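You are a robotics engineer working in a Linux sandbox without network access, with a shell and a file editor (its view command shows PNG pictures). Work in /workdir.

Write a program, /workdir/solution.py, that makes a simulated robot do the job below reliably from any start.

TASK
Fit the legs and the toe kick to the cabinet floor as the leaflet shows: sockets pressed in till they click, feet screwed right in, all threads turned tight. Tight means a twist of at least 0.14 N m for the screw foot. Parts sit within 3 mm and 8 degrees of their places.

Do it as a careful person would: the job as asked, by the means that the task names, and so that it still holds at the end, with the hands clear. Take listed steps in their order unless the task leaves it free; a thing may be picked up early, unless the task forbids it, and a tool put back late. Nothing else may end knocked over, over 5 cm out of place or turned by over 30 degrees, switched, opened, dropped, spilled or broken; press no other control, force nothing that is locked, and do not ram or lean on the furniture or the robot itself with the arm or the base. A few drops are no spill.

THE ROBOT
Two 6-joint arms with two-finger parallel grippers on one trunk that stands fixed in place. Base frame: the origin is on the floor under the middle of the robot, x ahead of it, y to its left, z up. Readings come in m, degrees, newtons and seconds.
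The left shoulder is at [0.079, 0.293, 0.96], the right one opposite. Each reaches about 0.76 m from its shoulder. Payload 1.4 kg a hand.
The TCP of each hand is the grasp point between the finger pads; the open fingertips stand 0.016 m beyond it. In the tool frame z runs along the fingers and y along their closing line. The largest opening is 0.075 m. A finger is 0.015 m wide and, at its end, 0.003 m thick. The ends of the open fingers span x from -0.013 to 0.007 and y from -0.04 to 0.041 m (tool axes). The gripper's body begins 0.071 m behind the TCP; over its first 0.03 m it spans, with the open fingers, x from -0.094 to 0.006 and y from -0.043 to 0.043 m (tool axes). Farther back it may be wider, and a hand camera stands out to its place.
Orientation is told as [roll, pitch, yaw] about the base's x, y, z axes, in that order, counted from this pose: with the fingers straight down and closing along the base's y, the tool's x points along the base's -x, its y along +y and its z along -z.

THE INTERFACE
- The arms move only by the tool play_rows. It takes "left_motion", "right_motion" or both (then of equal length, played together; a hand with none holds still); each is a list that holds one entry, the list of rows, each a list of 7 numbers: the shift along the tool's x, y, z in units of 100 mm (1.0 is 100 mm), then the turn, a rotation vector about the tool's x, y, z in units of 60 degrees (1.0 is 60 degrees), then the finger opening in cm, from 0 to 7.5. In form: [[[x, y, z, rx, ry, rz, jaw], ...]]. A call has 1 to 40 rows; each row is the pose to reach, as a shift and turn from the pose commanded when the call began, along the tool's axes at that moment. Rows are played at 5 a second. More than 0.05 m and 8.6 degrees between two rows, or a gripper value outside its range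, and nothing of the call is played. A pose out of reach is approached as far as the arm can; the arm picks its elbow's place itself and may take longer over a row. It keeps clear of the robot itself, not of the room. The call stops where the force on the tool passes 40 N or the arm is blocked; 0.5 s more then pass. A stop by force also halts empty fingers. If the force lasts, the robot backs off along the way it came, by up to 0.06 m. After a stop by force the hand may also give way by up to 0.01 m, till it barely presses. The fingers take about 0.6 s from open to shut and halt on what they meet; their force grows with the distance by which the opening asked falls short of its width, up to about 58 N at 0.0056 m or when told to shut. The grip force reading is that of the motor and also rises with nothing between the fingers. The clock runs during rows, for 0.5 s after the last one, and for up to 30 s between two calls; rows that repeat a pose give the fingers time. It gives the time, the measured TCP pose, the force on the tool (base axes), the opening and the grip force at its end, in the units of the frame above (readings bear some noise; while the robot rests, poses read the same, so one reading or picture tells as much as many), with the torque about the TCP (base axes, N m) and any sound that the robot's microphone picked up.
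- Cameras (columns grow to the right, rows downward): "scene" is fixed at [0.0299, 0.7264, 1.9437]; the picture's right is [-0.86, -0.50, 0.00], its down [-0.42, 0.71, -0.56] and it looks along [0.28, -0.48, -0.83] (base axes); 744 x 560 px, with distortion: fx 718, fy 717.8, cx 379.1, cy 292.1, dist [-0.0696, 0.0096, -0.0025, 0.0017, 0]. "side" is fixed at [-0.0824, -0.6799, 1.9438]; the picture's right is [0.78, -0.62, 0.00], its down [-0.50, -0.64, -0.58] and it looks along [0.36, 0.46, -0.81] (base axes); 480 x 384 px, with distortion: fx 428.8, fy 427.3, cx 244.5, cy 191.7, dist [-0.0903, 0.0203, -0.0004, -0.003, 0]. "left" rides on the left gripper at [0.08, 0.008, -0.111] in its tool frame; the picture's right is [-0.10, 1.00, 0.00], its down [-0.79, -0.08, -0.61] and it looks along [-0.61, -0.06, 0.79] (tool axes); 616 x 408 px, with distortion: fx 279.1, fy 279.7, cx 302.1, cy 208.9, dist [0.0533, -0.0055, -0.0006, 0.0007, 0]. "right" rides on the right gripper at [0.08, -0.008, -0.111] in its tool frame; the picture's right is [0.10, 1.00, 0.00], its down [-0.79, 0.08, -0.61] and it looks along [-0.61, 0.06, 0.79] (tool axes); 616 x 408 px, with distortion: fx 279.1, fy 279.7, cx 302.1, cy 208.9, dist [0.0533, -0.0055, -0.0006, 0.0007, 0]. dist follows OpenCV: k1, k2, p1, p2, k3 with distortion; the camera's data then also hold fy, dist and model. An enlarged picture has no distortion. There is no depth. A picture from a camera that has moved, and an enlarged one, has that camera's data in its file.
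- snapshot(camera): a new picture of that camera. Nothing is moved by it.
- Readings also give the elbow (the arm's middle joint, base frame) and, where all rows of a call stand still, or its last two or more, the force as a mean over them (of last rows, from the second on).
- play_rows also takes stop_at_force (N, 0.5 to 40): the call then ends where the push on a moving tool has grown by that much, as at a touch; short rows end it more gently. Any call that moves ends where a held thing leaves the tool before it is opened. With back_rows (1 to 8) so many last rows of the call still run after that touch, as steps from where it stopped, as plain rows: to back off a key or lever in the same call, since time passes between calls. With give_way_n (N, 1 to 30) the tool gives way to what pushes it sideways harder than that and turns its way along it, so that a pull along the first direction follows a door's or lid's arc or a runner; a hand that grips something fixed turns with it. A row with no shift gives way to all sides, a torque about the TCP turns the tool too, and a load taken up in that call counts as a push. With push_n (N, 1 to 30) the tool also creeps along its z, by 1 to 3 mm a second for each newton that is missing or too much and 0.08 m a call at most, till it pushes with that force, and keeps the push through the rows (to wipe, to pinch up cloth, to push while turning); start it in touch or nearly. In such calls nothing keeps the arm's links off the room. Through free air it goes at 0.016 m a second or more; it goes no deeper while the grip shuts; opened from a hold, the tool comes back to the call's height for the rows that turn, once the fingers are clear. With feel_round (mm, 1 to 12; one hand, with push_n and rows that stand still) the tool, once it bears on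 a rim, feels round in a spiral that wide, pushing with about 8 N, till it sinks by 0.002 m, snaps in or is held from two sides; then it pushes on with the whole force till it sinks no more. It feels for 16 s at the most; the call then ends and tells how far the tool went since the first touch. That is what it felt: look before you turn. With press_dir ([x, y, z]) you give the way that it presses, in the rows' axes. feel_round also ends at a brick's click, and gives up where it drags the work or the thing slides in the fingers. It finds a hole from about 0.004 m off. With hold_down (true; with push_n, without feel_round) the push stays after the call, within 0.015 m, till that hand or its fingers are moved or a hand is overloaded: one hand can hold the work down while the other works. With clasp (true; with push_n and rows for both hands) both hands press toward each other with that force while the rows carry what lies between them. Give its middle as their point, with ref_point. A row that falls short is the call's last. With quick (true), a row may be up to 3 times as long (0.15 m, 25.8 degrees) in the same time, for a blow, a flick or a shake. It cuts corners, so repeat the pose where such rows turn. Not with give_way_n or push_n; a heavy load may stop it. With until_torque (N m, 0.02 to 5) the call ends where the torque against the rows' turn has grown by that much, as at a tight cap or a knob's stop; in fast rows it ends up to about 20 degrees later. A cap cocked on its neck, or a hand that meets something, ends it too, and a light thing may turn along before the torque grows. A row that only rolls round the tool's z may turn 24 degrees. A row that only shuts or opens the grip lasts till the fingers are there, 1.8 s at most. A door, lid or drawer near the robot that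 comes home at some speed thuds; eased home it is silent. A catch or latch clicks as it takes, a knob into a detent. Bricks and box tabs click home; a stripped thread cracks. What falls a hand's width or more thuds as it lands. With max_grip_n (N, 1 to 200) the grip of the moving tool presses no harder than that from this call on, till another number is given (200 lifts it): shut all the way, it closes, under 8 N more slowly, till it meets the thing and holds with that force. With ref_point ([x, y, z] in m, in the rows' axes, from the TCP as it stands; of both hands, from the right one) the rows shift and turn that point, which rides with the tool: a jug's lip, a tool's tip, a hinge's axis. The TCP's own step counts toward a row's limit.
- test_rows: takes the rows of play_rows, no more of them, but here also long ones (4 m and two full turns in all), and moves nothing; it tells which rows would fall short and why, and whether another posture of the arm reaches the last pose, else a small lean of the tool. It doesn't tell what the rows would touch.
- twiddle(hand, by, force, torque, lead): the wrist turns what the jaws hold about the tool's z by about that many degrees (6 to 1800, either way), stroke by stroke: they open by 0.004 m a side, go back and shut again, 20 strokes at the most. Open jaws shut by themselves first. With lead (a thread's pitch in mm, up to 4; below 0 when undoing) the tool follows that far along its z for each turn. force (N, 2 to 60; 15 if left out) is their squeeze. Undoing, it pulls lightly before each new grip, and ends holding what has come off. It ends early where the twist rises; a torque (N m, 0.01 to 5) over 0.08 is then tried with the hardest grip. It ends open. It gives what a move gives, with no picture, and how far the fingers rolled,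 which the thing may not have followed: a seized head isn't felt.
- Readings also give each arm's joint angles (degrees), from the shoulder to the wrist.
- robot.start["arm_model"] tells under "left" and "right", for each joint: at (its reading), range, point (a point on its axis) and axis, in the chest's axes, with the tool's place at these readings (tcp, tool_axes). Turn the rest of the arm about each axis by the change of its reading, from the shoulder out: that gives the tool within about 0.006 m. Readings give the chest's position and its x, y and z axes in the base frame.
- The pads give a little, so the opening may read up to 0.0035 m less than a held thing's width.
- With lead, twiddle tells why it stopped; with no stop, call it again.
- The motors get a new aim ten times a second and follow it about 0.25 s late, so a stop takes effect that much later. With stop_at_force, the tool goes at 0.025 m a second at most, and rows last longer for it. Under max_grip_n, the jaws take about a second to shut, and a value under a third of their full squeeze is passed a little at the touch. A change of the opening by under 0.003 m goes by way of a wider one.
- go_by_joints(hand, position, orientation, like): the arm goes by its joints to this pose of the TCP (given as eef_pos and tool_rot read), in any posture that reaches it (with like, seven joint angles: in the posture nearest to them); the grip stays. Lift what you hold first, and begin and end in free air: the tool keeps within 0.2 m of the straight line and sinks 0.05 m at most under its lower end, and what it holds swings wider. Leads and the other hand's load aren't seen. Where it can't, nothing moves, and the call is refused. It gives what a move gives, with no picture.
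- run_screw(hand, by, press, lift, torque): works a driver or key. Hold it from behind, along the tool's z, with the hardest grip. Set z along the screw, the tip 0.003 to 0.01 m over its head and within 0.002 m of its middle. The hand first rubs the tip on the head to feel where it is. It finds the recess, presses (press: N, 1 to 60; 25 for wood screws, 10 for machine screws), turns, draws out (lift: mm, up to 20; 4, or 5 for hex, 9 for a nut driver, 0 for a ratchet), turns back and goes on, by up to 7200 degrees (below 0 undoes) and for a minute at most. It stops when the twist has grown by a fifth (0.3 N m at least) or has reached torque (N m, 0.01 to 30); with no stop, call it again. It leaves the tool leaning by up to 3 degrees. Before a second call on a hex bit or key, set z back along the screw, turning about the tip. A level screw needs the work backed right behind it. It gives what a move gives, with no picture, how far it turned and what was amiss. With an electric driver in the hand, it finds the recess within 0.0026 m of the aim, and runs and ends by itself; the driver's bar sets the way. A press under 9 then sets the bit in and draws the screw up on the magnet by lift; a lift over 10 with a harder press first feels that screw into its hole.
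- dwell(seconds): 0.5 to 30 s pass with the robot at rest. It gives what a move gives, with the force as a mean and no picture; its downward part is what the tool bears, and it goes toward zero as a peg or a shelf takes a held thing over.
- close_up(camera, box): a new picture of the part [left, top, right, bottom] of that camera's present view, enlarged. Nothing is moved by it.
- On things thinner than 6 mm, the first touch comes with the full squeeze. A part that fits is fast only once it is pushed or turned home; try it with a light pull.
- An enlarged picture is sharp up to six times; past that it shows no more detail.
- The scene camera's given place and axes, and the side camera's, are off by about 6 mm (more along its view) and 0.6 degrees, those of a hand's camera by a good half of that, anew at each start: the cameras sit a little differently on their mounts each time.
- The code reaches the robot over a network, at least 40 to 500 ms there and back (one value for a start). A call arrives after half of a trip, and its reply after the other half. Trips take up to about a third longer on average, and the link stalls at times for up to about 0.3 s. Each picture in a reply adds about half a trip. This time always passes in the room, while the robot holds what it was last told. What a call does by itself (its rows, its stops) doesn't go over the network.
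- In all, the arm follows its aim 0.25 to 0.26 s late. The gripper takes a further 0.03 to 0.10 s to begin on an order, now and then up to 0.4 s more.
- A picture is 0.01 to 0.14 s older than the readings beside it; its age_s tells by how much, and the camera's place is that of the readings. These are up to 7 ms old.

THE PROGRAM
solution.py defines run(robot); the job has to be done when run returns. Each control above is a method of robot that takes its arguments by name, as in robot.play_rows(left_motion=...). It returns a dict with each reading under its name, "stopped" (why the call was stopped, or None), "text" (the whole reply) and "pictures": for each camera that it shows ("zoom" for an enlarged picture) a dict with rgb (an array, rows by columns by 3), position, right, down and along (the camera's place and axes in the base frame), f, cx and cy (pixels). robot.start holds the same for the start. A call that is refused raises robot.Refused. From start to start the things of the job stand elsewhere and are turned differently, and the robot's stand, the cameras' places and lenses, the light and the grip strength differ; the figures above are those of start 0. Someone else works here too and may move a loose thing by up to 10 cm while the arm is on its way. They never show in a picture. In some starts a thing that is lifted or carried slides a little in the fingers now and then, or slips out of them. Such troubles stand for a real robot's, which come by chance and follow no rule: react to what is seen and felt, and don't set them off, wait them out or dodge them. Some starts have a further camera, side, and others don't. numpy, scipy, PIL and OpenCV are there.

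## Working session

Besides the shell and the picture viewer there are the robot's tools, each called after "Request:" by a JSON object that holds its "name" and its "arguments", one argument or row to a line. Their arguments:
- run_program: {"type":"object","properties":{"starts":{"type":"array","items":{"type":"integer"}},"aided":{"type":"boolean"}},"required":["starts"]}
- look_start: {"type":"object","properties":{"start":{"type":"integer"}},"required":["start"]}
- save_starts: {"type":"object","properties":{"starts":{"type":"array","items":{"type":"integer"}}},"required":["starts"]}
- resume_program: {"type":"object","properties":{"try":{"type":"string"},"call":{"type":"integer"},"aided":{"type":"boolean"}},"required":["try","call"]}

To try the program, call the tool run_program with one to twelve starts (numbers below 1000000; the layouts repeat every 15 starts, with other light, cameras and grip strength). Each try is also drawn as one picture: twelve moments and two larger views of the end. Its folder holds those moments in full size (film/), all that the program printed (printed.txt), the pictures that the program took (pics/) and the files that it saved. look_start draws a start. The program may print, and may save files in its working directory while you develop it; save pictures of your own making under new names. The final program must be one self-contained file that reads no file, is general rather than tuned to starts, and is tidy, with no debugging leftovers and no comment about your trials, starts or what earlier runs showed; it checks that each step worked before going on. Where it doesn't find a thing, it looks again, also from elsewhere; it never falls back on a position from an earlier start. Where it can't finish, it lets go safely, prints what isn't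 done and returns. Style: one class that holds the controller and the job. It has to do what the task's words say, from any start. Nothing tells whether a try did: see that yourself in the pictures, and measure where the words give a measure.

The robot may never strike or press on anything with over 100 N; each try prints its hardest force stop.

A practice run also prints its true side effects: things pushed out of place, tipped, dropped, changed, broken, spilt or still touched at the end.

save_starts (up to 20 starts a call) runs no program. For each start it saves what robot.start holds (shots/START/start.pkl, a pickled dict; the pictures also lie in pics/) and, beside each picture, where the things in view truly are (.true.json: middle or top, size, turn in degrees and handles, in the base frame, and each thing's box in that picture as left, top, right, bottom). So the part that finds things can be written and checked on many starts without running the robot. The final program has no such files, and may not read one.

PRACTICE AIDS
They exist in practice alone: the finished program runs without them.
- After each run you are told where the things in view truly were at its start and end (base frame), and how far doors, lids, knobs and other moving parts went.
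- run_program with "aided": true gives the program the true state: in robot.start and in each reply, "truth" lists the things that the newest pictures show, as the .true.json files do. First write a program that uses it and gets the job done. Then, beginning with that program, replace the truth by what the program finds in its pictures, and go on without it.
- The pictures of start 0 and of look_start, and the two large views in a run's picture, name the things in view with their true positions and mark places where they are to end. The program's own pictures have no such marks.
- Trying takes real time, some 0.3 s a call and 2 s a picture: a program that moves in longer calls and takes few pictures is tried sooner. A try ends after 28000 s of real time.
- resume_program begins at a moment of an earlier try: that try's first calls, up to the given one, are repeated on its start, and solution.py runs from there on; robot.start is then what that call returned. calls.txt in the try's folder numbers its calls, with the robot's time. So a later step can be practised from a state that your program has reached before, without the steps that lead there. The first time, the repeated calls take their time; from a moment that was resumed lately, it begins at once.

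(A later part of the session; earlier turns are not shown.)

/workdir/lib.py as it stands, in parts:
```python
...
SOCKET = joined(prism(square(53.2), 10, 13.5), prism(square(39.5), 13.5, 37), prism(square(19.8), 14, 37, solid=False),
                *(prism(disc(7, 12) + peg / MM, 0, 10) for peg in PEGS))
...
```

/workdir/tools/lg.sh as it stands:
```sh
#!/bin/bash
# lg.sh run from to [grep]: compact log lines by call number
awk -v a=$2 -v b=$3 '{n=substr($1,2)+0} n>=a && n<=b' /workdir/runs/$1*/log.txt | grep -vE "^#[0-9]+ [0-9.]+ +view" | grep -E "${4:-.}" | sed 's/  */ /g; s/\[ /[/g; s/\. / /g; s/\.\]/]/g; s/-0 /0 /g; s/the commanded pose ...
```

```bash
cd /workdir; W=170 tools/lg.sh 023_start107 150 700 'fit.*(TUBE|leave_on)|STEP|RESULT feel|GRASP|TROUBLE|SURVEY|!!' | cut -c1-160 | head -90
```

```text
#151 219.3 GRASP right socket [73 -120 38] pitch 10 joints [8 37 99 29 1 12]
#167 238.2 RESULT feel_in True
#171 242.0 fit30 leave_on_leg<deliver SOCKET v[55] moved [-4 -2.9 6.7 1.1 -0.6 -4.1] at [60.9 -124.4 15.7 1.1 -0.6 -4.1] score 0.54 n 154
#171 242.0 STEP 4 x socket real 683 cpu 67
#174 246.1 GRASP right socket [68 -127 38] pitch 11 joints [7 35 101 28 1 16]
#189 264.4 RESULT feel_in True
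#193 268.1 fit35 leave_on_leg<deliver SOCKET v[59] moved [-0.9 1.1 6.8 0.5 -0.1 0.1] at [64.6 -120.3 15.8 0.5 -0.1 0.2] score 0.57 n 154
#193 268.1 STEP 4 x socket real 735 cpu 69
#196 272.0 GRASP right socket [73 -120 38] pitch 10 joints [8 37 99 29 0 11]
#212 291.0 RESULT feel_in True
#216 294.8 fit40 leave_on_leg<deliver SOCKET v[63] moved [-4.6 -2.2 6 1.1 -0.8 -4.5] at [59.3 -124.4 15 1.1 -0.8 -4.6] score 0.49 n 155
#216 294.8 STEP 4 x socket real 786 cpu 71
#219 298.7 GRASP right socket [66 -127 38] pitch 11 joints [7 35 102 27 1 17]
#235 317.6 RESULT feel_in True
#239 321.4 fit45 leave_on_leg<deliver SOCKET v[67] moved [-1.4 2.4 6.7 -0.5 -0.3 0.6] at [64.3 -118.4 15.7 -0.5 -0.3 0.8] score 0.38 n 154
#239 321.4 TROUBLE in next_step RuntimeError("the socket isn't seen on its leg") ['next_step:2440', 'next_step:2347', 'advance:1805', 'deliver:1854', 'leave_on_
#255 331.6 SURVEY [('toe kick', 217, -14, 56, 0), ('holder', 27, 310, 12, 0), ('holder', 27, -310, 12, 0), ('socket', -112, 254, 22, 0), ('socket', 12, 475, 22,
#255 331.6 STEP 3 x socket real 896 cpu 85
#258 350.7 GRASP left socket [12 480 23] pitch 10 joints [12 32 114 27 -7 -55]
#271 368.4 l bear<push_home 3 load [74.1 121.5 4 ] off [35.5 -30.6 58 -7.1 -8 -0.4] F [2.9 -1.7 16.1] T [0.17 0.24 -0.02] gap 40.0 52.3 !! None {'heard': 'snap'
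#271 368.4 RESULT feel_in True
#275 372.0 fit52 leave_on_leg<deliver SOCKET v[81] moved [1.3 -1.1 0.3 0.1 0.3 0.3] at [75.4 120.4 9.3 0.1 0.3 -0.1] score 0.79 n 157
#275 372.0 STEP 2 x socket real 950 cpu 86
#278 375.2 TROUBLE in next_step RuntimeError("the socket isn't where it was seen") ['next_step:2440', 'next_step:2347', 'advance:1803', 'fetch:1674', 'look_clos
#294 384.8 SURVEY [('toe kick', 217, -14, 56, 0), ('holder', 27, 310, 12, 0), ('holder', 27, -310, 12, 0), ('socket', -159, -272, 23, 0), ('tube', 253, 207, 54,
#294 384.8 STEP 2 x socket real 1010 cpu 100
#297 405.6 GRASP right socket [-160 -274 22] pitch 15 joints [-16 21 137 29 9 -31]
#303 414.6 TROUBLE in next_step RuntimeError('the socket has left the hand') ['next_step:2440', 'next_step:2347', 'advance:1805', 'deliver:1852', 'take_aim:1865
#304 415.6 r let_go<work 1 tcp [-78 -122.2 79.7] off [-0.3 0.3 -0.1 0 0 0.1] F [-1 0.1 1.2] T [-0.05 0.01 -0.02] gap 0.0 35.5 !! stopped in row 1 (right hand): 
#319 424.3 SURVEY [('toe kick', 217, -14, 56, 0), ('holder', 27, 310, 12, 0), ('holder', 27, -310, 12, 0), ('tube', 253, 207, 54, 0), ('tube', 284, 285, 54, 0),
#319 424.3 STEP 2 x socket real 1088 cpu 112
#322 445.2 GRASP right socket [-75 -120 40] pitch 1 joints [23 15 134 27 0 -64]
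#334 462.6 r bear<push_home 3 load [-75.1 -122 6.4] off [18 8.3 13.7 2.3 -3.7 -0.2] F [1.7 0.4 13.6] T [-0.03 0.09 0.1 ] gap 39.8 51.2 !! None {'heard': 'snap'}
#334 462.6 RESULT feel_in True
#338 466.0 fit65 leave_on_leg<deliver SOCKET v[109] moved [0.8 0.6 0.2 -0.8 -0.1 -0.4] at [-74.3 -121.4 9.2 -0.5 -0.7 -90.4] score 0.82 n 158
#338 466.0 STEP 1 x socket real 1151 cpu 113
#341 471.7 GRASP right socket [-149 273 24] pitch 10 joints [70 57 64 43 -1 3]
#359 494.0 r bear<push_home 3 load [-80.8 119.7 5.4] off [28.5 40.3 33.1 9 -5.9 0.5] F [-0.4 1.7 17.1] T [-0.17 -0.08 -0.1 ] gap 39.8 51.6 !! None {'heard': 'sn
#359 494.0 RESULT feel_in True
#363 497.6 fit70 leave_on_leg<deliver SOCKET v[113] moved [4.7 1.2 1.5 0.6 0.4 -0.3] at [-76.1 120.8 10.5 0.8 -0.1 89.9] score 0.81 n 157
#363 497.6 STEP 4 x tube real 1223 cpu 115
#365 502.7 fit71 refit<look_closely TUBE v[114] moved [-2.6 1 -0.1 -0.1 0 -0.7] at [-147.9 327.2 0.2 -0.1 0 63.3] score 0.14 n 110
#366 502.7 fit72 refit<look_closely TUBE v[115] moved [8.3 -23 -0.7 0 0.1 -2.5] at [-137 303.2 -0.4 0 0 61.6] score 0.27 n 111
#366 502.7 TROUBLE in next_step RuntimeError("the tube isn't where it was seen") ['next_step:2440', 'next_step:2347', 'advance:1803', 'fetch:1674', 'look_closel
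#382 515.9 SURVEY [('toe kick', 217, -14, 56, 0), ('holder', 27, 310, 12, 0), ('holder', 27, -310, 12, 0), ('tube', 253, 207, 54, 0), ('tube', 284, 285, 54, 0),
#382 515.9 STEP 4 x tube real 1325 cpu 140
#384 546.1 fit75 refit<look_closely TUBE v[126] moved [0.8 3.9 2.2 0.4 0.1 0.5] at [131.1 474.3 1.2 0.5 -0.1 44.1] score 0.83 n 109
#385 547.9 GRASP left tube [131 474 56] pitch 21 joints [4 49 72 55 -19 -85]
#391 554.9 fit76 regard_load<fetch TUBE v[127] moved [0 0.4 1.5 0.2 -0.8 0.9] at [129.5 473.9 37.1 0.7 -0.3 45.1] score 0.83 n 80
#393 560.9 fit77 regard_load<take_aim TUBE v[128] moved [-0.1 -0.1 0.1 -0.2 0 3.4] at [73.6 123.2 67.8 -0.1 0.5 -86.1] score 0.89 n 79
#396 565.3 RESULT feel_in True
#400 568.8 fit79 leave_on_leg<deliver TUBE v[129] moved [0 0.2 0.4 0.5 -0.1 -0.5] at [75.7 119.8 24.9 0.5 0.3 -90.6] score 0.95 n 88
#400 568.8 STEP 3 x tube real 1395 cpu 144
#402 574.4 fit80 refit<look_closely TUBE v[130] moved [2.4 1.5 2.3 0.3 -0.2 33.7] at [286.1 286.3 1.4 0.4 -0.3 59.5] score 0.86 n 112
#403 576.5 GRASP left tube [286 286 56] pitch 40 joints [-14 65 49 24 -7 -11]
#409 582.9 fit81 regard_load<fetch TUBE v[131] moved [0.5 1.3 0 0 0.2 3.6] at [282.9 289.2 34.1 1.3 0.8 63.3] score 0.88 n 70
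#411 588.7 fit82 regard_load<take_aim TUBE v[132] moved [0.2 -0.7 -0.5 -0.3 0.1 3.3] at [-75.3 -114.7 68 0.5 0.5 3.8] score 0.74 n 72
#416 595.5 RESULT feel_in True
#420 599.1 fit84 leave_on_leg<deliver TUBE v[133] moved [0.8 0.3 1.6 0.3 0 0.3] at [-76 -122.9 26.1 0.3 0 3.6] score 0.76 n 101
#420 599.1 STEP 2 x tube real 1461 cpu 147
#422 605.1 fit85 refit<look_closely TUBE v[134] moved [2.6 -1.1 1.4 0.5 0 -6.4] at [255.3 206.4 0.3 0.5 -0.2 46.1] score 0.81 n 115
#423 606.5 GRASP left tube [255 206 55] pitch 40 joints [-17 65 48 27 18 20]
#430 614.2 fit86 regard_load<fetch TUBE v[135] moved [0 0 1 -0.2 -0.2 1.1] at [254.2 206.3 41.7 0.5 0 47.2] score 0.88 n 57
#432 620.6 fit87 regard_load<take_aim TUBE v[136] moved [-0.1 -0.8 -0.4 0.1 0 1.4] at [-75.7 121 73.2 0.4 0.1 2 ] score 0.84 n 58
#436 626.3 RESULT feel_in True
#440 629.8 fit89 leave_on_leg<deliver TUBE v[137] moved [-0.1 -0.7 0.7 0.6 -0.1 0 ] at [-76.2 115.9 25.2 0.6 -0.1 -0.4] score 0.90 n 82
#440 629.8 STEP 1 x tube real 1531 cpu 152
#443 646.9 fit90 refit<look_closely TUBE v[138] moved [-1.3 -0.3 3 -6.2 3.1 0.3] at [-183.4 244.7 19.1 11 91.1 -25.9] score 0.82 n 113
#444 649.1 GRASP right tube [-133 223 18] pitch 41 joints [53 52 80 48 -41 -105]
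#449 654.7 fit91 regard_load<fetch TUBE v[139] moved [0.2 -1.3 -0.7 0.3 -0.7 0.1] at [-183.4 241.7 56.9 10.5 90.8 -26.2] score 0.91 n 86
#452 668.2 fit92 regard_load<take_aim TUBE v[140] moved [-0.1 -0.1 -0.1 -0.1 0 0.3] at [75.8 -120.8 72.1 -1.2 -0.1 90.7] score 0.93 n 86
#482 709.4 RESULT feel_in False
#485 712.0 fit94 regard_load<take_aim TUBE v[141] moved [0.1 -0.1 0.1 0 -0.1 0.4] at [73.1 -121 66.3 0.3 0.5 90.2] score 0.95 n 86
#515 753.1 RESULT feel_in False
#518 757.0 fit96 regard_load<set_down TUBE v[142] moved [0 0.2 0 0.1 0 0.2] at [-74.8 -2.1 60.7 0.3 0.7 120 ] score 0.95 n 86
#525 765.8 fit97 refit<look_closely TUBE v[143] moved [-0.7 0.4 -0.2 -0.2 0.2 -1 ] at [-75.9 0 17.8 0.1 0.3 119 ] score 0.93 n 85
#525 765.8 STEP 1 x tube real 1852 cpu 160
#527 771.6 fit98 refit<look_closely TUBE v[144] moved [0.7 2.3 -1.1 0 0 -2.1] at [-75.1 2.3 16.6 0.2 0.3 116.9] score 0.88 n 107
#528 773.1 GRASP right tube [-75 2 72] pitch 25 joints [38 4 137 9 4 14]
#533 779.1 fit99 regard_load<fetch TUBE v[145] moved [-0.6 -0.1 0.9 -0.1 -0.3 0.3] at [-79.6 0.6 57.4 0.3 1 117.3] score 0.83 n 73
#535 781.9 fit100 regard_load<take_aim TUBE v[146] moved [-0.1 -0.3 -0.2 -0.2 0.1 -2.5] at [72.8 -119.2 72.1 0 0.3 88.2] score 0.73 n 73
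#565 823.8 RESULT feel_in False
#568 826.3 fit102 regard_load<take_aim TUBE v[147] moved [-1.1 -0.1 0.2 -0.1 0.7 1.2] at [70.5 -122.3 65.3 1.2 1.3 91.2] score 0.73 n 74
#598 867.8 RESULT feel_in False
#601 871.5 fit104 regard_load<set_down TUBE v[148] moved [-0.6 -0.2 0.2 -0.2 0.5 0.3] at [41.9 -1.5 65.1 0.6 0.9 120 ] score 0.81 n 73
#608 880.1 fit105 refit<look_closely TUBE v[149] moved [0.6 1.6 0.1 0.1 0 15.5] at [46 1.2 18.1 0.1 0 135.5] score 0.87 n 109
#608 880.1 STEP 1 x tube real 2146 cpu 163
#610 883.0 fit106 refit<look_closely TUBE v[150] moved [1.1 -0.3 -0.5 -0.1 0 -53 ] at [47.1 0.9 17.6 0 0.1 82.5] score 0.91 n 106
#611 884.8 GRASP right tube [47 1 73] pitch 25 joints [25 24 111 15 -6 -7]
#616 890.7 fit107 regard_load<fetch TUBE v[151] moved [-0.6 -0.4 -0.2 -0.2 -0.3 0.2] at [42.2 -1.8 53.7 0.1 1.3 82.9] score 0.90 n 78
```

```bash
cd /workdir; W=150 Q='s/ T \[.*e \[[^]]*\]//' tools/lg.sh 023_start107 60 172 'fit|STEP|RESULT|GRASP|TROUBLE|SURVEY|!!|bear|tap<feel_in 3|CALIB' | cut -c1-150 | head -70
```

```text
#61 111.3 fit6 refit<look_closely SOCKET v[36] moved [3.4 -3 2.6 -0.2 -0.3 0.1] at [-115 -357.5 1.7 0 -0.2 0.4] score 0.85 n 166
#62 112.7 GRASP right socket [-115 -357 24] pitch 10 joints [-41 18 134 15 -6 -37]
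#67 118.7 fit7 regard_load<fetch SOCKET v[37] moved [-0.9 -0.4 0.3 -0.2 -0.4 -0.3] at [-117.3 -356.1 43.1 0.1 -0.2 0.2] score 0.77 n 138
#69 122.4 fit8 regard_load<take_aim SOCKET v[38] moved [0.4 0 -3 0.1 -0.1 0.2] at [76.1 -121.6 41.2 0.5 -0.3 0.2] score 0.73 n 138
#69 122.4 fit9 take_aim<deliver LEG_HOLES v[38] moved [1.4 0.4 0 0 0 0.1] at [76.4 -119.6 0 0 0 0.1] score 0.82 n 15
#71 125.7 r tap<feel_in 3 load [74.3 -120.8 15.9] off [10.5 1.6 15 0.2 -2.5 -0.1] F [3.5 0.6 8 ]
#72 126.9 r bear<push_home 3 load [73.5 -120 14.7] off [19.1 4.9 21.5 0.4 -4.3 0 ] F [-3.5 0.1 10.2]
#73 128.2 r bear<push_home 3 load [72.5 -120.8 13.1] off [34.3 6.8 32.8 1 -7.4 0.1] F [-2.9 0.9 15.1]
#74 129.5 r bear<push_home 3 load [72 -120.8 12 ] off [46.6 9.6 41.6 1.5 -10 0.1] F [0.7 0.3 18.8]
#75 130.8 r bear<push_home 3 load [68.7 -121.2 9.7] off [57 11.6 48.6 1.8 -12.2 0.1] F [0.9 1.4 23.2]
#76 132.0 r bear<push_home 3 load [68.6 -121.1 8.1] off [70.8 14 55.4 2.6 -15.1 0.2] F [4 1.3 28.5]
#77 133.2 r bear<push_home 3 load [65.4 -122 3.8] off [79.3 15.5 57.3 2.8 -16.5 0.2] F [3.6 1.1 29.9]
#77 133.2 RESULT push_home True
#77 133.2 RESULT feel_in True
#81 137.2 fit10 leave_on_leg<deliver SOCKET v[39] moved [1.1 3 6.9 0.5 -0.2 0.9] at [66.5 -119.1 15.9 0.5 -0.2 0.9] score 0.58 n 156
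#81 137.2 STEP 4 x socket real 457 cpu 61
#83 139.7 fit11 refit<look_closely SOCKET v[40] moved [8.3 -0.2 0.5 0 0 -0.1] at [74.8 -119.3 16.4 0.5 -0.2 0.9] score 0.79 n 161
#84 141.2 GRASP right socket [75 -119 38] pitch 10 joints [8 37 98 29 0 11]
#90 148.0 fit12 regard_load<fetch SOCKET v[41] moved [0.8 0.8 -0.9 0 0 0.1] at [72.4 -118.6 52.2 0.4 0.6 0.9] score 0.79 n 144
#92 149.4 fit13 regard_load<take_aim SOCKET v[42] moved [-0.1 0 0 -0.1 0.2 0 ] at [75 -119.4 46.5 0 0 0.2] score 0.78 n 144
#92 149.4 fit14 take_aim<deliver LEG_HOLES v[42] moved [0.6 -1.2 0 0 0 0 ] at [75.6 -121.2 0 0 0 0 ] score 0.88 n 15
#94 152.6 r tap<feel_in 3 load [72 -120.7 14.1] off [10.1 3.2 13.2 0.5 -2.4 0 ] F [0.7 -0.1 8.1]
#95 153.9 r bear<push_home 3 load [72.1 -119.9 13.2] off [20.6 4.8 19.8 1.2 -4.3 0.1] F [0.8 0.5 11.6]
#96 155.1 r bear<push_home 3 load [70.9 -120.1 11.4] off [35.6 8 30.6 1.9 -7.8 0.1] F [0.7 0.8 17.3]
#97 156.4 r bear<push_home 3 load [69.2 -120.7 9.9] off [48.5 10.3 38.7 2.5 -10.6 0.1] F [-1.6 0.8 19.8]
#98 157.6 r bear<push_home 3 load [67.1 -120.8 8.1] off [60.7 13 45.7 3 -13.3 0.1] F [-0.1 0.1 22.4]
#99 158.8 r bear<push_home 3 load [66.2 -120.9 6.4] off [74.8 15.7 51.9 3.6 -15.8 0 ] F [1.6 -0.4 28.7]
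#100 160.1 r bear<push_home 3 load [63.3 -120.6 2.2] off [82.3 18.1 53.9 3.9 -17.2 0.1] F [-1.1 0 29.2]
#100 160.1 RESULT push_home True
#100 160.1 RESULT feel_in True
#104 163.9 fit15 leave_on_leg<deliver SOCKET v[43] moved [0.2 1.5 6.9 0.6 -0.1 0.1] at [63.5 -119.2 15.9 0.6 -0.1 0.3] score 0.56 n 154
#104 163.9 STEP 4 x socket real 520 cpu 62
#106 165.9 fit16 refit<look_closely SOCKET v[44] moved [8.2 0 0.7 0 0 -0.3] at [71.7 -119.2 16.6 0.5 -0.1 0 ] score 0.79 n 162
#107 167.4 GRASP right socket [72 -119 39] pitch 10 joints [8 36 99 29 1 12]
#112 173.3 fit17 regard_load<fetch SOCKET v[45] moved [-0.9 -0.2 0 -0.3 0.1 0.1] at [66.5 -119.1 52.7 0.2 1 0.2] score 0.71 n 139
#114 174.8 fit18 regard_load<take_aim SOCKET v[46] moved [0.9 0.6 -0.9 0 -0.3 0.2] at [74.2 -118.2 42.3 0.3 -0.1 0.4] score 0.76 n 144
#114 174.8 fit19 take_aim<deliver LEG_HOLES v[46] moved [1.3 -0.5 0 0 0 0.1] at [76.3 -120.5 0 0 0 0.1] score 0.84 n 15
#116 177.9 r tap<feel_in 3 load [73.6 -121.3 14.3] off [10.9 2 13.5 0.5 -2.4 0 ] F [-1.6 0 7 ]
#117 179.2 r bear<push_home 3 load [73 -120.8 13.4] off [19.8 4.5 20.2 1 -3.8 0 ] F [-0.4 0.1 10.1]
#118 180.4 r bear<push_home 3 load [72.5 -121.2 12.1] off [34.9 7.4 31.7 1.7 -7.1 0 ] F [0.8 1 14.1]
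#119 181.7 r bear<push_home 3 load [71.6 -121.1 10.6] off [47.2 10.2 40.1 2.3 -9.9 0 ] F [0.2 -0.2 19.1]
#120 182.9 r bear<push_home 3 load [70 -121.3 9.1] off [59.9 12.7 47.6 2.8 -12.3 0.1] F [0.2 0 23 ]
#121 184.2 r bear<push_home 3 load [67.3 -122 6.4] off [70.5 14.5 53.4 3.4 -14.7 0 ] F [0.1 -0.3 26.6]
#122 185.4 r bear<push_home 3 load [65 -122.5 2.7] off [80.5 16.8 55.5 3.9 -16.6 -0.1] F [1 1 29.8]
#122 185.4 RESULT push_home True
#122 185.4 RESULT feel_in True
#126 189.2 fit20 leave_on_leg<deliver SOCKET v[47] moved [0.1 1.2 6.4 0.5 -0.2 -0.1] at [65.1 -121.3 15.4 0.5 -0.2 0 ] score 0.55 n 156
#126 189.2 STEP 4 x socket real 577 cpu 64
#128 191.8 fit21 refit<look_closely SOCKET v[48] moved [7.7 1.2 0.6 0 0.1 0.2] at [72.7 -120.1 16 0.5 -0.2 0.1] score 0.79 n 161
#129 193.3 GRASP right socket [73 -120 38] pitch 10 joints [8 37 99 29 1 11]
#134 199.3 fit22 regard_load<fetch SOCKET v[49] moved [1.1 -0.3 -0.3 -0.2 -0.2 0.1] at [71.2 -120 52.8 0.2 0.5 0.3] score 0.78 n 143
#136 200.7 fit23 regard_load<take_aim SOCKET v[50] moved [-0.1 0 0 0 0.2 0 ] at [75.2 -120.2 45.6 0.2 -0.1 0.3] score 0.76 n 143
#136 200.7 fit24 take_aim<deliver LEG_HOLES v[50] moved [1.1 -0.9 0 0 0 0 ] at [76.1 -120.9 0 0 0 0 ] score 0.85 n 15
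#138 203.9 r tap<feel_in 3 load [73.2 -121 14 ] off [10.9 2.8 13.1 0.4 -2.4 0 ] F [0.8 -0.9 8 ]
#139 205.1 r bear<push_home 3 load [73.1 -120.8 13.1] off [20.7 4.4 19.7 0.8 -4.4 0 ] F [0.4 0.3 9.8]
#140 206.4 r bear<push_home 3 load [72.3 -120.8 11.8] off [36.6 7.7 31 1.5 -8 0 ] F [1.2 0 15 ]
#141 207.6 r bear<push_home 3 load [71.5 -121.4 10.4] off [50.1 9.8 39.2 2.1 -10.8 -0.1] F [1.9 0.4 19.6]
#142 208.9 r bear<push_home 3 load [68.8 -121.8 8.4] off [61.9 12.5 46 2.6 -13.1 -0.1] F [0.3 -1 21.7]
#143 210.1 r bear<push_home 3 load [66.3 -121.8 5.4] off [73.8 15 51.1 3.2 -15.4 -0.1] F [-0.2 -0.2 26.2]
#144 211.4 r bear<push_home 3 load [65.3 -122.2 2.1] off [84 16.8 53.7 3.7 -17.4 -0.2] F [3.2 0.1 29.5]
#144 211.4 RESULT push_home True
#144 211.4 RESULT feel_in True
#148 215.4 fit25 leave_on_leg<deliver SOCKET v[51] moved [-0.4 1.9 7 0.5 -0.2 0.3] at [64.9 -120.4 16 0.5 -0.2 0.2] score 0.57 n 154
#148 215.4 STEP 4 x socket real 636 cpu 66
#150 217.8 fit26 refit<look_closely SOCKET v[52] moved [8.1 0.3 0.1 0 0 -0.2] at [73 -120 16.1 0.5 -0.2 -0.1] score 0.79 n 162
#151 219.3 GRASP right socket [73 -120 38] pitch 10 joints [8 37 99 29 1 12]
#157 226.1 fit27 regard_load<fetch SOCKET v[53] moved [0.7 0.3 -0.4 -0.3 -0.2 0.1] at [71 -119.4 52.3 0.1 0.3 0.1] score 0.78 n 143
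#159 227.6 fit28 regard_load<take_aim SOCKET v[54] moved [0 0 0 -0.1 0.1 0 ] at [74.3 -120 44.7 0 0.3 0.1] score 0.77 n 143
#159 227.6 fit29 take_aim<deliver LEG_HOLES v[54] moved [1.8 -1 0 0 0 0 ] at [76.8 -121 0 0 0 0 ] score 0.83 n 15
#161 230.8 r tap<feel_in 3 load [73.5 -120.2 14.2] off [10.4 3.6 13.3 0.3 -2.4 0 ] F [-2.7 -0.4 7.1]
```

```bash
cd /workdir; W=400 Q='s/ T \[.*e \[[^]]*\]//' tools/lg.sh 023_start107 654 800 'STEP|RESULT|GRASP|TROUBLE|SURVEY|!!|leave_on' | cut -c1-400 | head -30; W=600 tools/lg.sh 023_start107 255 255 SURVEY
```

```text
#654 942.7 RESULT feel_in False
#657 945.4 TROUBLE in next_step RuntimeError("the leg isn't where it was seen") ['next_step:2440', 'next_step:2347', 'advance:1805', 'deliver:1852', 'take_aim:1870']
#683 970.8 SURVEY [('toe kick', 217, -14, 56, 0), ('holder', 27, 310, 12, 0), ('holder', 27, -310, 12, 0), ('clip', -96, -439, 10, 0), ('clip', 211, -283, 9, 0), ('foot', 41, -436, 30, 0), ('foot', 184, -392, 29, 0), ('foot', 71, -355, 36, 0), ('foot', -73, -265, 31, 0), ('tube', 76, -16, 73, 0), ('socket', 78, -130, 40, 0)] fitted [('socket', 0), ('socket', 3), ('socket', 2), ('tube', 0), ('tube'
#683 970.8 STEP 1 x socket real 2390 cpu 177
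#686 987.9 GRASP right socket [78 -129 41] pitch 15 joints [6 37 97 38 -15 -79]
#700 1007.1 r bear<push_home 3 load [69.3 -122.3 1.9] off [75.4 13.1 40.9 2.6 -16 0 ] F [4.2 1 19.3] !! None {'heard': 'snap'}
#700 1007.1 RESULT push_home True
#700 1007.1 RESULT feel_in True
#701 1008.4 r release<leave_on_leg 3 load [76.2 -120.1 8.6] off [5.8 2.1 6.6 0.1 -1.4 0 ] F [2.1 -1 3 ]
#704 1010.9 fit120 leave_on_leg<deliver SOCKET v[169] moved [4.7 1.7 2.3 -0.1 0.7 0.6] at [74 -120.6 11.3 -0.7 0.5 -89.5] score 0.68 n 160
#704 1010.9 STEP 1 x tube real 2454 cpu 178
#707 1016.9 GRASP right tube [75 -16 72] pitch 20 joints [23 31 99 25 2 11]
#717 1029.5 RESULT push_home True
#717 1029.5 RESULT feel_in True
#718 1030.4 r release<leave_on_leg 1 load [76.3 -120.5 24.6] off [-0.1 0 0.6 0 -0.2 -0.1] F [-1.4 1.2 1 ]
#721 1033.1 fit125 leave_on_leg<deliver TUBE v[173] moved [0.6 -0.3 1 -0.2 0 0.2] at [76.5 -120.3 25.5 -0.2 0.2 90.2] score 0.89 n 89
#721 1033.1 STEP 2 x clip real 2499 cpu 179
#724 1039.9 GRASP right clip [-94 -443 14] pitch 5 joints [-49 34 109 27 -1 -17]
#747 1075.3 RESULT push_home True
#747 1075.3 RESULT feel_in True
#748 1076.2 r leave_on_leg<deliver 1 load [-76.3 119.1 48.2] off [1.1 0.6 0.2 0.2 -0.4 0 ] F [1.6 1.4 1 ]
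#749 1076.2 fit130 regard_load<leave_on_leg CLIP v[177] moved [0.2 -0.1 0.1 -0.4 -0.8 0 ] at [-76.2 119.1 48.5 0.1 -1.2 0.1] score 0.89 n 43
#750 1077.5 r release<leave_on_leg 1 load [-76.6 118.8 48.1] off [-0.4 -0.3 -0.3 0 0 0 ] F [0.2 -1.3 0 ]
#753 1080.5 fit131 leave_on_leg<deliver CLIP v[178] moved [-1.3 1.1 2.1 -0.1 -0.2 0.3] at [-77.5 120.2 48.1 -0.1 -0.2 0.3] score 0.87 n 37
#756 1088.7 fit132 see_clip<leave_on_leg CLIP v[179, 180] moved [3.1 -2.1 -0.1 0 0 0.4] at [-74.4 118.1 48 -0.1 -0.2 0.7] score 0.57 n 148
#756 1088.7 STEP 1 x clip real 2621 cpu 182
#759 1098.3 GRASP right clip [214 -284 13] pitch 20 joints [-11 62 58 36 7 23]
#775 1119.6 RESULT push_home True
#775 1119.6 RESULT feel_in True
#776 1120.4 r leave_on_leg<deliver 1 load [-74.5 -121.2 46.2] off [1.1 0.5 0.8 -0.1 -0.2 0.2] F [-1.6 -0.2 0.8]
#255 331.6 SURVEY [('toe kick', 217, -14, 56, 0), ('holder', 27, 310, 12, 0), ('holder', 27, -310, 12, 0), ('socket', -112, 254, 22, 0), ('socket', 12, 475, 22, 0), ('socket', -159, -272, 23, 0), ('tube', 253, 207, 54, 0), ('tube', 284, 285, 54, 0), ('tube', 130, 470, 54, 0), ('clip', -96, -439, 10, 0), ('clip', 211, -283, 9, 0), ('foot', 41, -436, 30, 0), ('foot', 184, -392, 29, 0), ('foot', 71, -355, 36, 0), ('foot', -73, -265, 31, 0), ('tube', -145, 326, 55, 0)] fitted [('socket', 1)] leaflet [294.9 -15.9 -0.1 0 -0.1 0.1]
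```

```bash
cd /workdir; cat > /tmp/sock.py <<'E'
import re,glob,sys
import numpy as np
A=lambda k,l: np.array(re.search(k+r' \[([^\]]*)\]',l).group(1).split(),float)
for f in sorted(glob.glob('runs/02[123]_start*/log.txt')):
    lines=open(f).read().split('\n')
    cur=None; out=[]
    for l in lines:
        if 'GRASP' in l and 'pitch' in l: pitch=re.search(r'pitch (\d+)',l).group(1)
        if 'regard_load<take_aim' in l:
            cur=[] if ' SOCKET ' in l else None
        elif cur is not None and 'bear<push_home' in l:
            cur.append(l)
        elif cur is not None and 'RESULT push_home' in l and cur:
            p=A('load',cur[-1]); leg=(0 if p[0]>0 else 2)+(p[1]<0)
            snap='snap' in cur[-1]
            out.append('%s%d p%s j3=%d %s%d'%(cur[-1].split()[2],leg,pitch,A(' q',cur[-1])[2],'S' if snap else 'X',(8,14,19,24,29,33)[len(cur)-1]))
            cur=[]
    n=int(f.split('start')[1].split('/')[0])
    print(n,n%15,' | '.join(out))
E
python3 /tmp/sock.py | cut -c1-230
```

```text
52 7 r0 p1 j3=84 S19 | r1 p10 j3=122 S19 | r2 p0 j3=112 S19 | r3 p30 j3=140 S19
60 0 l0 p10 j3=54 S19 | r1 p10 j3=50 S19 | r3 p0 j3=98 S19 | l2 p4 j3=106 X33 | l2 p5 j3=93 S19
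61 1 r1 p0 j3=74 S19 | l0 p1 j3=45 S14 | l2 p0 j3=103 S19 | r3 p5 j3=116 S19
62 2 r1 p10 j3=100 S19 | r0 p10 j3=58 S19 | r3 p5 j3=125 S19 | l2 p5 j3=95 S19
64 4 r1 p15 j3=59 S19 | l0 p25 j3=47 S19 | l2 p0 j3=68 S19 | r3 p0 j3=95 S19
65 5 r1 p0 j3=71 S19 | l0 p4 j3=49 S19 | l2 p0 j3=100 S19 | r3 p5 j3=116 S19
67 7 r0 p0 j3=81 S14 | r1 p10 j3=124 S33 | r2 p0 j3=112 S19 | r3 p25 j3=143 S19
68 8 l0 p5 j3=56 S19 | r1 p15 j3=44 S19 | r3 p0 j3=85 S19 | l2 p0 j3=109 S19
69 9 r1 p5 j3=53 S14 | l0 p15 j3=55 S19 | l2 p0 j3=89 S19 | r3 p0 j3=106 S19
71 11 r1 p0 j3=77 S19 | l0 p0 j3=66 S19 | l2 p0 j3=111 S19 | r3 p5 j3=112 S19
72 12 r1 p10 j3=48 S19 | r0 p30 j3=42 S19 | r3 p0 j3=97 S19 | l2 p0 j3=64 X33 | l2 p0 j3=61 S19
73 13 r1 p10 j3=85 X33 | r1 p5 j3=80 S19 | l0 p0 j3=70 S19 | l2 p1 j3=113 S19 | r3 p1 j3=115 S19
60 0 l0 p10 j3=60 X33 | l0 p10 j3=58 S14 | r1 p0 j3=52 S19 | r3 p0 j3=94 S19 | l2 p5 j3=96 S19
63 3 r1 p0 j3=69 S19 | l0 p0 j3=73 S19 | l2 p0 j3=113 S19 | r3 p5 j3=107 S19
66 6 r1 p0 j3=68 S19 | l0 p5 j3=83 X33 | l0 p5 j3=84 S19 | l2 p0 j3=115 S29 | r3 p10 j3=100 S19
67 7 r0 p0 j3=82 S19 | r1 p10 j3=122 S19 | r2 p0 j3=110 S19 | r3 p25 j3=142 S19
70 10 r1 p5 j3=87 S19 | l0 p6 j3=77 S19 | l2 p0 j3=119 S19 | r3 p5 j3=122 S19
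73 13 l0 p0 j3=70 S19 | r1 p1 j3=76 S19 | r2 p0 j3=49 S19 | l3 p10 j3=50 S19
74 14 l2 p25 j3=58 S19
79 4 r1 p15 j3=55 S19 | l0 p25 j3=47 S19 | l2 p0 j3=67 S14 | r3 p0 j3=94 S19
83 8 l0 p5 j3=59 S19 | r1 p15 j3=47 S19 | r3 p0 j3=84 S19 | l2 p0 j3=109 S19
84 9 r1 p5 j3=52 S14 | l0 p15 j3=51 S19 | l2 p0 j3=85 S19 | r3 p0 j3=104 S19
86 11 l0 p0 j3=68 S19 | r1 p0 j3=76 S19 | r3 p5 j3=112 S19 | l2 p0 j3=110 S19
87 12 r1 p10 j3=49 S19 | r0 p30 j3=46 S19 | r3 p5 j3=104 S19 | l2 p5 j3=69 S19
100 10 r1 p5 j3=88 S19 | l0 p0 j3=82 S19 | l2 p0 j3=119 S19 | r3 p5 j3=122 S19
101 11 l0 p5 j3=62 S19 | r1 p6 j3=74 S19 | r3 p5 j3=112 S19 | l2 p0 j3=111 S19
102 12 r1 p10 j3=47 S19 | r0 p30 j3=33 X24 | r0 p30 j3=35 S24 | r3 p0 j3=96 S19 | l2 p0 j3=59 S19
103 13 l0 p0 j3=68 X33 | l0 p10 j3=82 S19 | r1 p1 j3=77 S19 | r2 p0 j3=50 S19 | l3 p10 j3=51 S19
104 14 r1 p0 j3=55 S19 | l0 p10 j3=48 S19 | l2 p0 j3=93 S19 | r3 p0 j3=104 S19
105 0 l0 p10 j3=59 S19 | r1 p10 j3=51 S14 | r3 p0 j3=97 S19 | l2 p0 j3=97 S29
106 1 r1 p0 j3=75 S19 | l0 p0 j3=49 X33 | l0 p5 j3=59 S19 | l2 p0 j3=100 X33 | r3 p5 j3=118 S19
107 2 r1 p10 j3=97 X33 | r1 p10 j3=100 X33 | r1 p10 j3=98 X33 | r1 p10 j3=100 X33 | r1 p10 j3=99 X33 | r1 p11 j3=100 X33 | r1 p10 j3=100 X33 | r1 p11 j3=100 X33 | l0 p10 j3=52 S19 | r3 p1 j3=129 S19 | r2 p10 j3=102 S19 | r1 p15 j3
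109 4 r1 p16 j3=59 S19 | l0 p25 j3=41 S19 | l2 p0 j3=64 S29 | r3 p1 j3=94 S19
112 7 r0 p0 j3=83 S19 | r1 p10 j3=122 X33 | r1 p11 j3=123 X33 | r1 p11 j3=124 X33 | r1 p10 j3=122 X33 | r1 p10 j3=121 X33 | r1 p15 j3=128 S19 | r2 p0 j3=112 S19 | r3 p25 j3=143 S19
113 8 l0 p5 j3=58 S19 | r1 p15 j3=49 S19 | r3 p0 j3=84 S19 | l2 p1 j3=106 S19
114 9 r1 p5 j3=50 S19 | l0 p15 j3=56 S14 | l2 p0 j3=89 S19 | r3 p0 j3=104 S19
```

```bash
cd /workdir; cat > /tmp/sock2.py <<'E'
import re,glob,sys
import numpy as np
A=lambda k,l: np.array(re.search(k+r' \[([^\]]*)\]',l).group(1).split(),float)
for f in sorted(glob.glob('runs/02[123]_start*/log.txt')):
    lines=open(f).read().split('\n')
    cur=None; n=int(f.split('start')[1].split('/')[0]); pend=None
    for l in lines:
        if 'regard_load<take_aim' in l:
            cur=[] if ' SOCKET ' in l else None
            held=A(' at',l) if ' at ' in l else None
        elif cur is not None and 'take_aim<deliver' in l and ' at ' in l: hole=A(' at',l)
        elif cur is not None and 'tap<feel_in 3' in l: tap=l
        elif cur is not None and 'bear<push_home' in l:
            cur.append(l)
        elif cur is not None and 'RESULT push_home' in l and cur:
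            snap='snap' in cur[-1]
            if not snap or len(cur)>3:
                pend='%s %d %s %s tap %s z %s Fz %s Fxy %s'%(f[5:8],n,cur[-1].split()[0],'S' if snap else 'X',(A('load',tap)-np.r_[hole[:2],18]).round(1),[float(A('load',c)[2]) for c in cur],[int(A('F',c)[2]) for c in cur],A('F',cur[-1])[:2])
            cur=[]
        elif pend and 'snap' in l: pend+=' LATESNAP'
        elif pend and 'leave_on_leg<deliver' in l and ' at ' in l:
            print(pend,'seen',A(' at',l)[2]); pend=None
E
python3 /tmp/sock2.py | cut -c1-230; W=150 Q='s/ T \[.*e \[[^]]*\]//' tools/lg.sh 023_start106 0 170 'GRASP|leave_on|snap|RESULT feel' | cut -c1-150
```

```text
021 60 #188 X tap [-3.2  1.5 -2.3] z [15.8, 14.7, 13.3, 12.6, 9.6, 7.4] Fz [12, 15, 21, 24, 27, 30] Fxy [ 1.5 -0.8] seen 15.3
021 67 #107 S tap [-1.  -0.7 -4.1] z [13.0, 10.9, 8.2, 7.1, 6.1, 2.1] Fz [9, 12, 16, 20, 24, 25] Fxy [ 1.4 -0.2] seen 13.4
021 72 #158 X tap [-2.7  2.9 -2.5] z [15.5, 14.4, 13.2, 11.6, 8.7, 4.9] Fz [8, 14, 18, 22, 26, 30] Fxy [ 2.5 -2. ] seen 14.4
021 73 #114 X tap [-1.3 -2.4 -2.3] z [14.9, 13.7, 12.9, 11.6, 7.8, 5.8] Fz [10, 15, 20, 23, 26, 31] Fxy [-0.2  0.2] seen 15.0
022 60 #95 X tap [-2.8  1.5 -2.8] z [15.8, 13.3, 11.7, 9.4, 7.7, 16.2] Fz [9, 14, 19, 22, 27, 1] Fxy [-2.6  1.2] seen 9.3
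022 66 #112 X tap [-3.4  0.2 -2. ] z [15.9, 14.5, 13.5, 11.5, 7.6, 5.6] Fz [11, 15, 19, 22, 26, 30] Fxy [ 2.2 -2. ] seen 18.0
022 66 #154 S tap [ 0.8  0.8 -4.5] z [12.2, 10.5, 6.7, 6.2, 5.6] Fz [8, 13, 15, 20, 24] Fxy [-0.7 -1.4] seen 8.9
023 102 #101 S tap [-1.9  0.6 -8.1] z [8.0, 6.2, 4.7, 10.6] Fz [8, 14, 17, 0] Fxy [-6.3 -3.8] seen 10.5
023 103 #95 X tap [-2.6  1.1 -2.1] z [14.8, 13.2, 12.3, 10.0, 8.8, 4.2] Fz [10, 15, 20, 23, 28, 31] Fxy [ 4.1 -3. ] seen 18.1
023 105 #161 S tap [ 0.5  0.9 -4.6] z [12.4, 9.3, 6.2, 5.5, 3.7] Fz [7, 12, 15, 19, 25] Fxy [ 1.7 -1.8] seen 9.7
023 106 #100 X tap [-2.   0.4 -2.2] z [15.1, 13.8, 12.5, 11.4, 9.2, 4.5] Fz [9, 15, 18, 23, 28, 30] Fxy [ 3.1 -1. ] seen 18.0
023 106 #142 X tap [-0.9  1.8 -2.1] z [15.8, 15.1, 14.3, 13.5, 12.2, 8.2] Fz [12, 17, 21, 26, 30, 31] Fxy [-0.3 -0.9] seen 4.3
023 107 #77 X tap [-2.1 -1.2 -2.1] z [14.7, 13.1, 12.0, 9.7, 8.1, 3.8] Fz [10, 15, 18, 23, 28, 29] Fxy [3.6 1.1] seen 15.9
023 107 #100 X tap [-3.6  0.5 -3.9] z [13.2, 11.4, 9.9, 8.1, 6.4, 2.2] Fz [11, 17, 19, 22, 28, 29] Fxy [-1.1  0. ] seen 15.9
023 107 #122 X tap [-2.7 -0.8 -3.7] z [13.4, 12.1, 10.6, 9.1, 6.4, 2.7] Fz [10, 14, 19, 23, 26, 29] Fxy [1. 1.] seen 15.4
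023 107 #144 X tap [-2.9 -0.1 -4. ] z [13.1, 11.8, 10.4, 8.4, 5.4, 2.1] Fz [9, 15, 19, 21, 26, 29] Fxy [3.2 0.1] seen 16.0
023 107 #167 X tap [-3.3  0.8 -3.8] z [13.2, 11.7, 10.8, 8.4, 6.6, 2.0] Fz [8, 15, 19, 22, 27, 28] Fxy [-0.8 -0.5] seen 15.7
023 107 #189 X tap [-3.2 -0.9 -3.6] z [13.7, 11.4, 10.3, 7.9, 6.2, 2.4] Fz [10, 12, 18, 22, 26, 29] Fxy [ 1.5 -0.3] seen 15.8
023 107 #212 X tap [-3.9 -1.2 -4. ] z [13.7, 12.0, 10.3, 8.3, 6.7, 2.1] Fz [12, 14, 20, 22, 27, 29] Fxy [ 3.3 -0.3] seen 15.0
023 107 #235 X tap [-2.9 -0.2 -4.3] z [13.1, 11.5, 10.8, 8.5, 6.9, 2.2] Fz [10, 13, 18, 22, 26, 29] Fxy [1.6 0.5] seen 15.7
023 107 #700 S tap [-1.4 -0.2 -3.5] z [12.1, 10.0, 7.8, 1.9] Fz [9, 12, 16, 19] Fxy [4.2 1. ] seen 11.3
023 109 #115 S tap [ 0.8 -0.2 -4.8] z [11.7, 9.5, 5.9, 5.3, 3.6] Fz [7, 13, 18, 22, 26] Fxy [ 1.3 -1.2] seen 9.2
023 112 #99 X tap [-1.6  0.2 -2.7] z [14.8, 14.4, 13.8, 12.1, 8.5, 8.3] Fz [13, 17, 21, 25, 29, 30] Fxy [-2.4 -0.9] seen 15.6
023 112 #121 X tap [-3.  -0.4 -2.7] z [15.1, 14.3, 13.6, 11.9, 8.9, 8.4] Fz [13, 18, 22, 27, 28, 30] Fxy [-1.7  1.5] seen 15.6
023 112 #144 X tap [-2.8 -0.7 -2.8] z [15.0, 14.3, 13.9, 12.4, 9.1, 8.3] Fz [11, 15, 20, 25, 27, 30] Fxy [ 0.  -1.1] seen 15.3
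023 112 #166 X tap [-2.4  0.4 -2.8] z [14.9, 14.4, 13.6, 12.6, 9.2, 8.1] Fz [12, 16, 21, 26, 28, 30] Fxy [ 0.1 -0.6] seen 9.9
023 112 #204 X tap [-2.6 -0.8 -2.9] z [14.9, 14.3, 13.5, 13.0, 8.8, 8.3] Fz [11, 18, 22, 25, 28, 32] Fxy [-0.1 -1.1] seen 7.2
#63 112.1 GRASP right socket [-120 -240 22] pitch 0 joints [-3 17 139 23 -1 0]
#77 131.1 r bear<push_home 3 load [75.8 -121.9 5.3] off [19.3 8.3 42.6 2.4 -4.3 -0.1] F [3.7 1.2 16.3] !! None {'heard': 'snap'}
#77 131.1 RESULT feel_in True
#78 132.2 r release<leave_on_leg 2 load [75.6 -121.4 8.4] off [-0.4 1.1 3.2 0.2 0 0 ] F [-2.1 0.5 -1 ]
#81 134.7 fit10 leave_on_leg<deliver SOCKET v[39] moved [0.1 0.5 0.1 0.1 -0.2 0 ] at [75.9 -121.4 9.1 0.1 -0.2 0.1] score 0.85 n 166
#85 143.9 GRASP left socket [-122 340 22] pitch 0 joints [-5 16 139 23 2 -15]
#100 164.4 RESULT feel_in True
#101 165.7 l release<leave_on_leg 3 load [70.9 120.6 18.7] off [2.8 -1.9 14.2 -0.9 -0.7 -0.1] F [-9.6 4 0.8]
#104 168.6 fit15 leave_on_leg<deliver SOCKET v[43] moved [2.3 -2.5 9 -0.1 0.4 0.1] at [70.1 120.7 18 -0.1 0.4 0 ] score 0.81 n 157
#107 172.0 GRASP left socket [71 121 40] pitch 5 joints [-30 58 59 56 0 -29]
#120 186.8 l bear<push_home 3 load [74 121.8 4 ] off [27.8 -22.3 51.9 -5.6 -6.1 -0.1] F [2.1 -0.7 17.8] !! None {'heard': 'snap'}
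#120 186.8 RESULT feel_in True
#121 187.9 l release<leave_on_leg 2 load [75.1 121.5 7.8] off [0.7 -0.5 3.8 -0.2 -0.2 0 ] F [-3.8 3.2 -0.6]
#124 190.4 fit20 leave_on_leg<deliver SOCKET v[47] moved [1 -0.6 0 0 0.3 0.2] at [75 121.2 9 0 0.3 0 ] score 0.80 n 156
#127 195.3 GRASP left socket [-113 254 22] pitch 0 joints [-23 21 132 25 2 -29]
#142 214.8 RESULT feel_in True
#143 215.9 l release<leave_on_leg 2 load [-77.9 121 17 ] off [2.1 -5.1 8.8 -1.1 -0.7 -0.1] F [2.9 -0.9 3.4]
#146 218.8 fit26 leave_on_leg<deliver SOCKET v[51] moved [-0.4 -3.6 -4.7 0.6 -1.4 -0.2] at [-80.8 123.2 4.3 0.6 -1.4 -0.7] score 0.49 n 163
#150 228.2 GRASP right socket [-129 -335 22] pitch 5 joints [-23 23 131 30 1 -20]
#162 244.5 r bear<push_home 3 load [-75.1 -121.8 6.5] off [0.8 7.1 20.5 1.8 0.4 -0.3] F [1.3 0.2 16.7] !! None {'heard': 'snap'}
#162 244.5 RESULT feel_in True
#163 245.3 r release<leave_on_leg 1 load [-76.4 -120.7 8.4] off [-1.1 0.6 1.9 0.3 0.3 -0.1] F [0.7 -0.7 -1 ]
#166 247.8 fit31 leave_on_leg<deliver SOCKET v[55] moved [-0.7 0.9 -0.3 -0.2 -0.1 0 ] at [-75.8 -120.9 8.7 -0.2 -0.1 0.1] score 0.88 n 167
#170 258.2 GRASP left tube [-71 439 55] pitch 20 joints [14 4 142 13 -5 -18]
```

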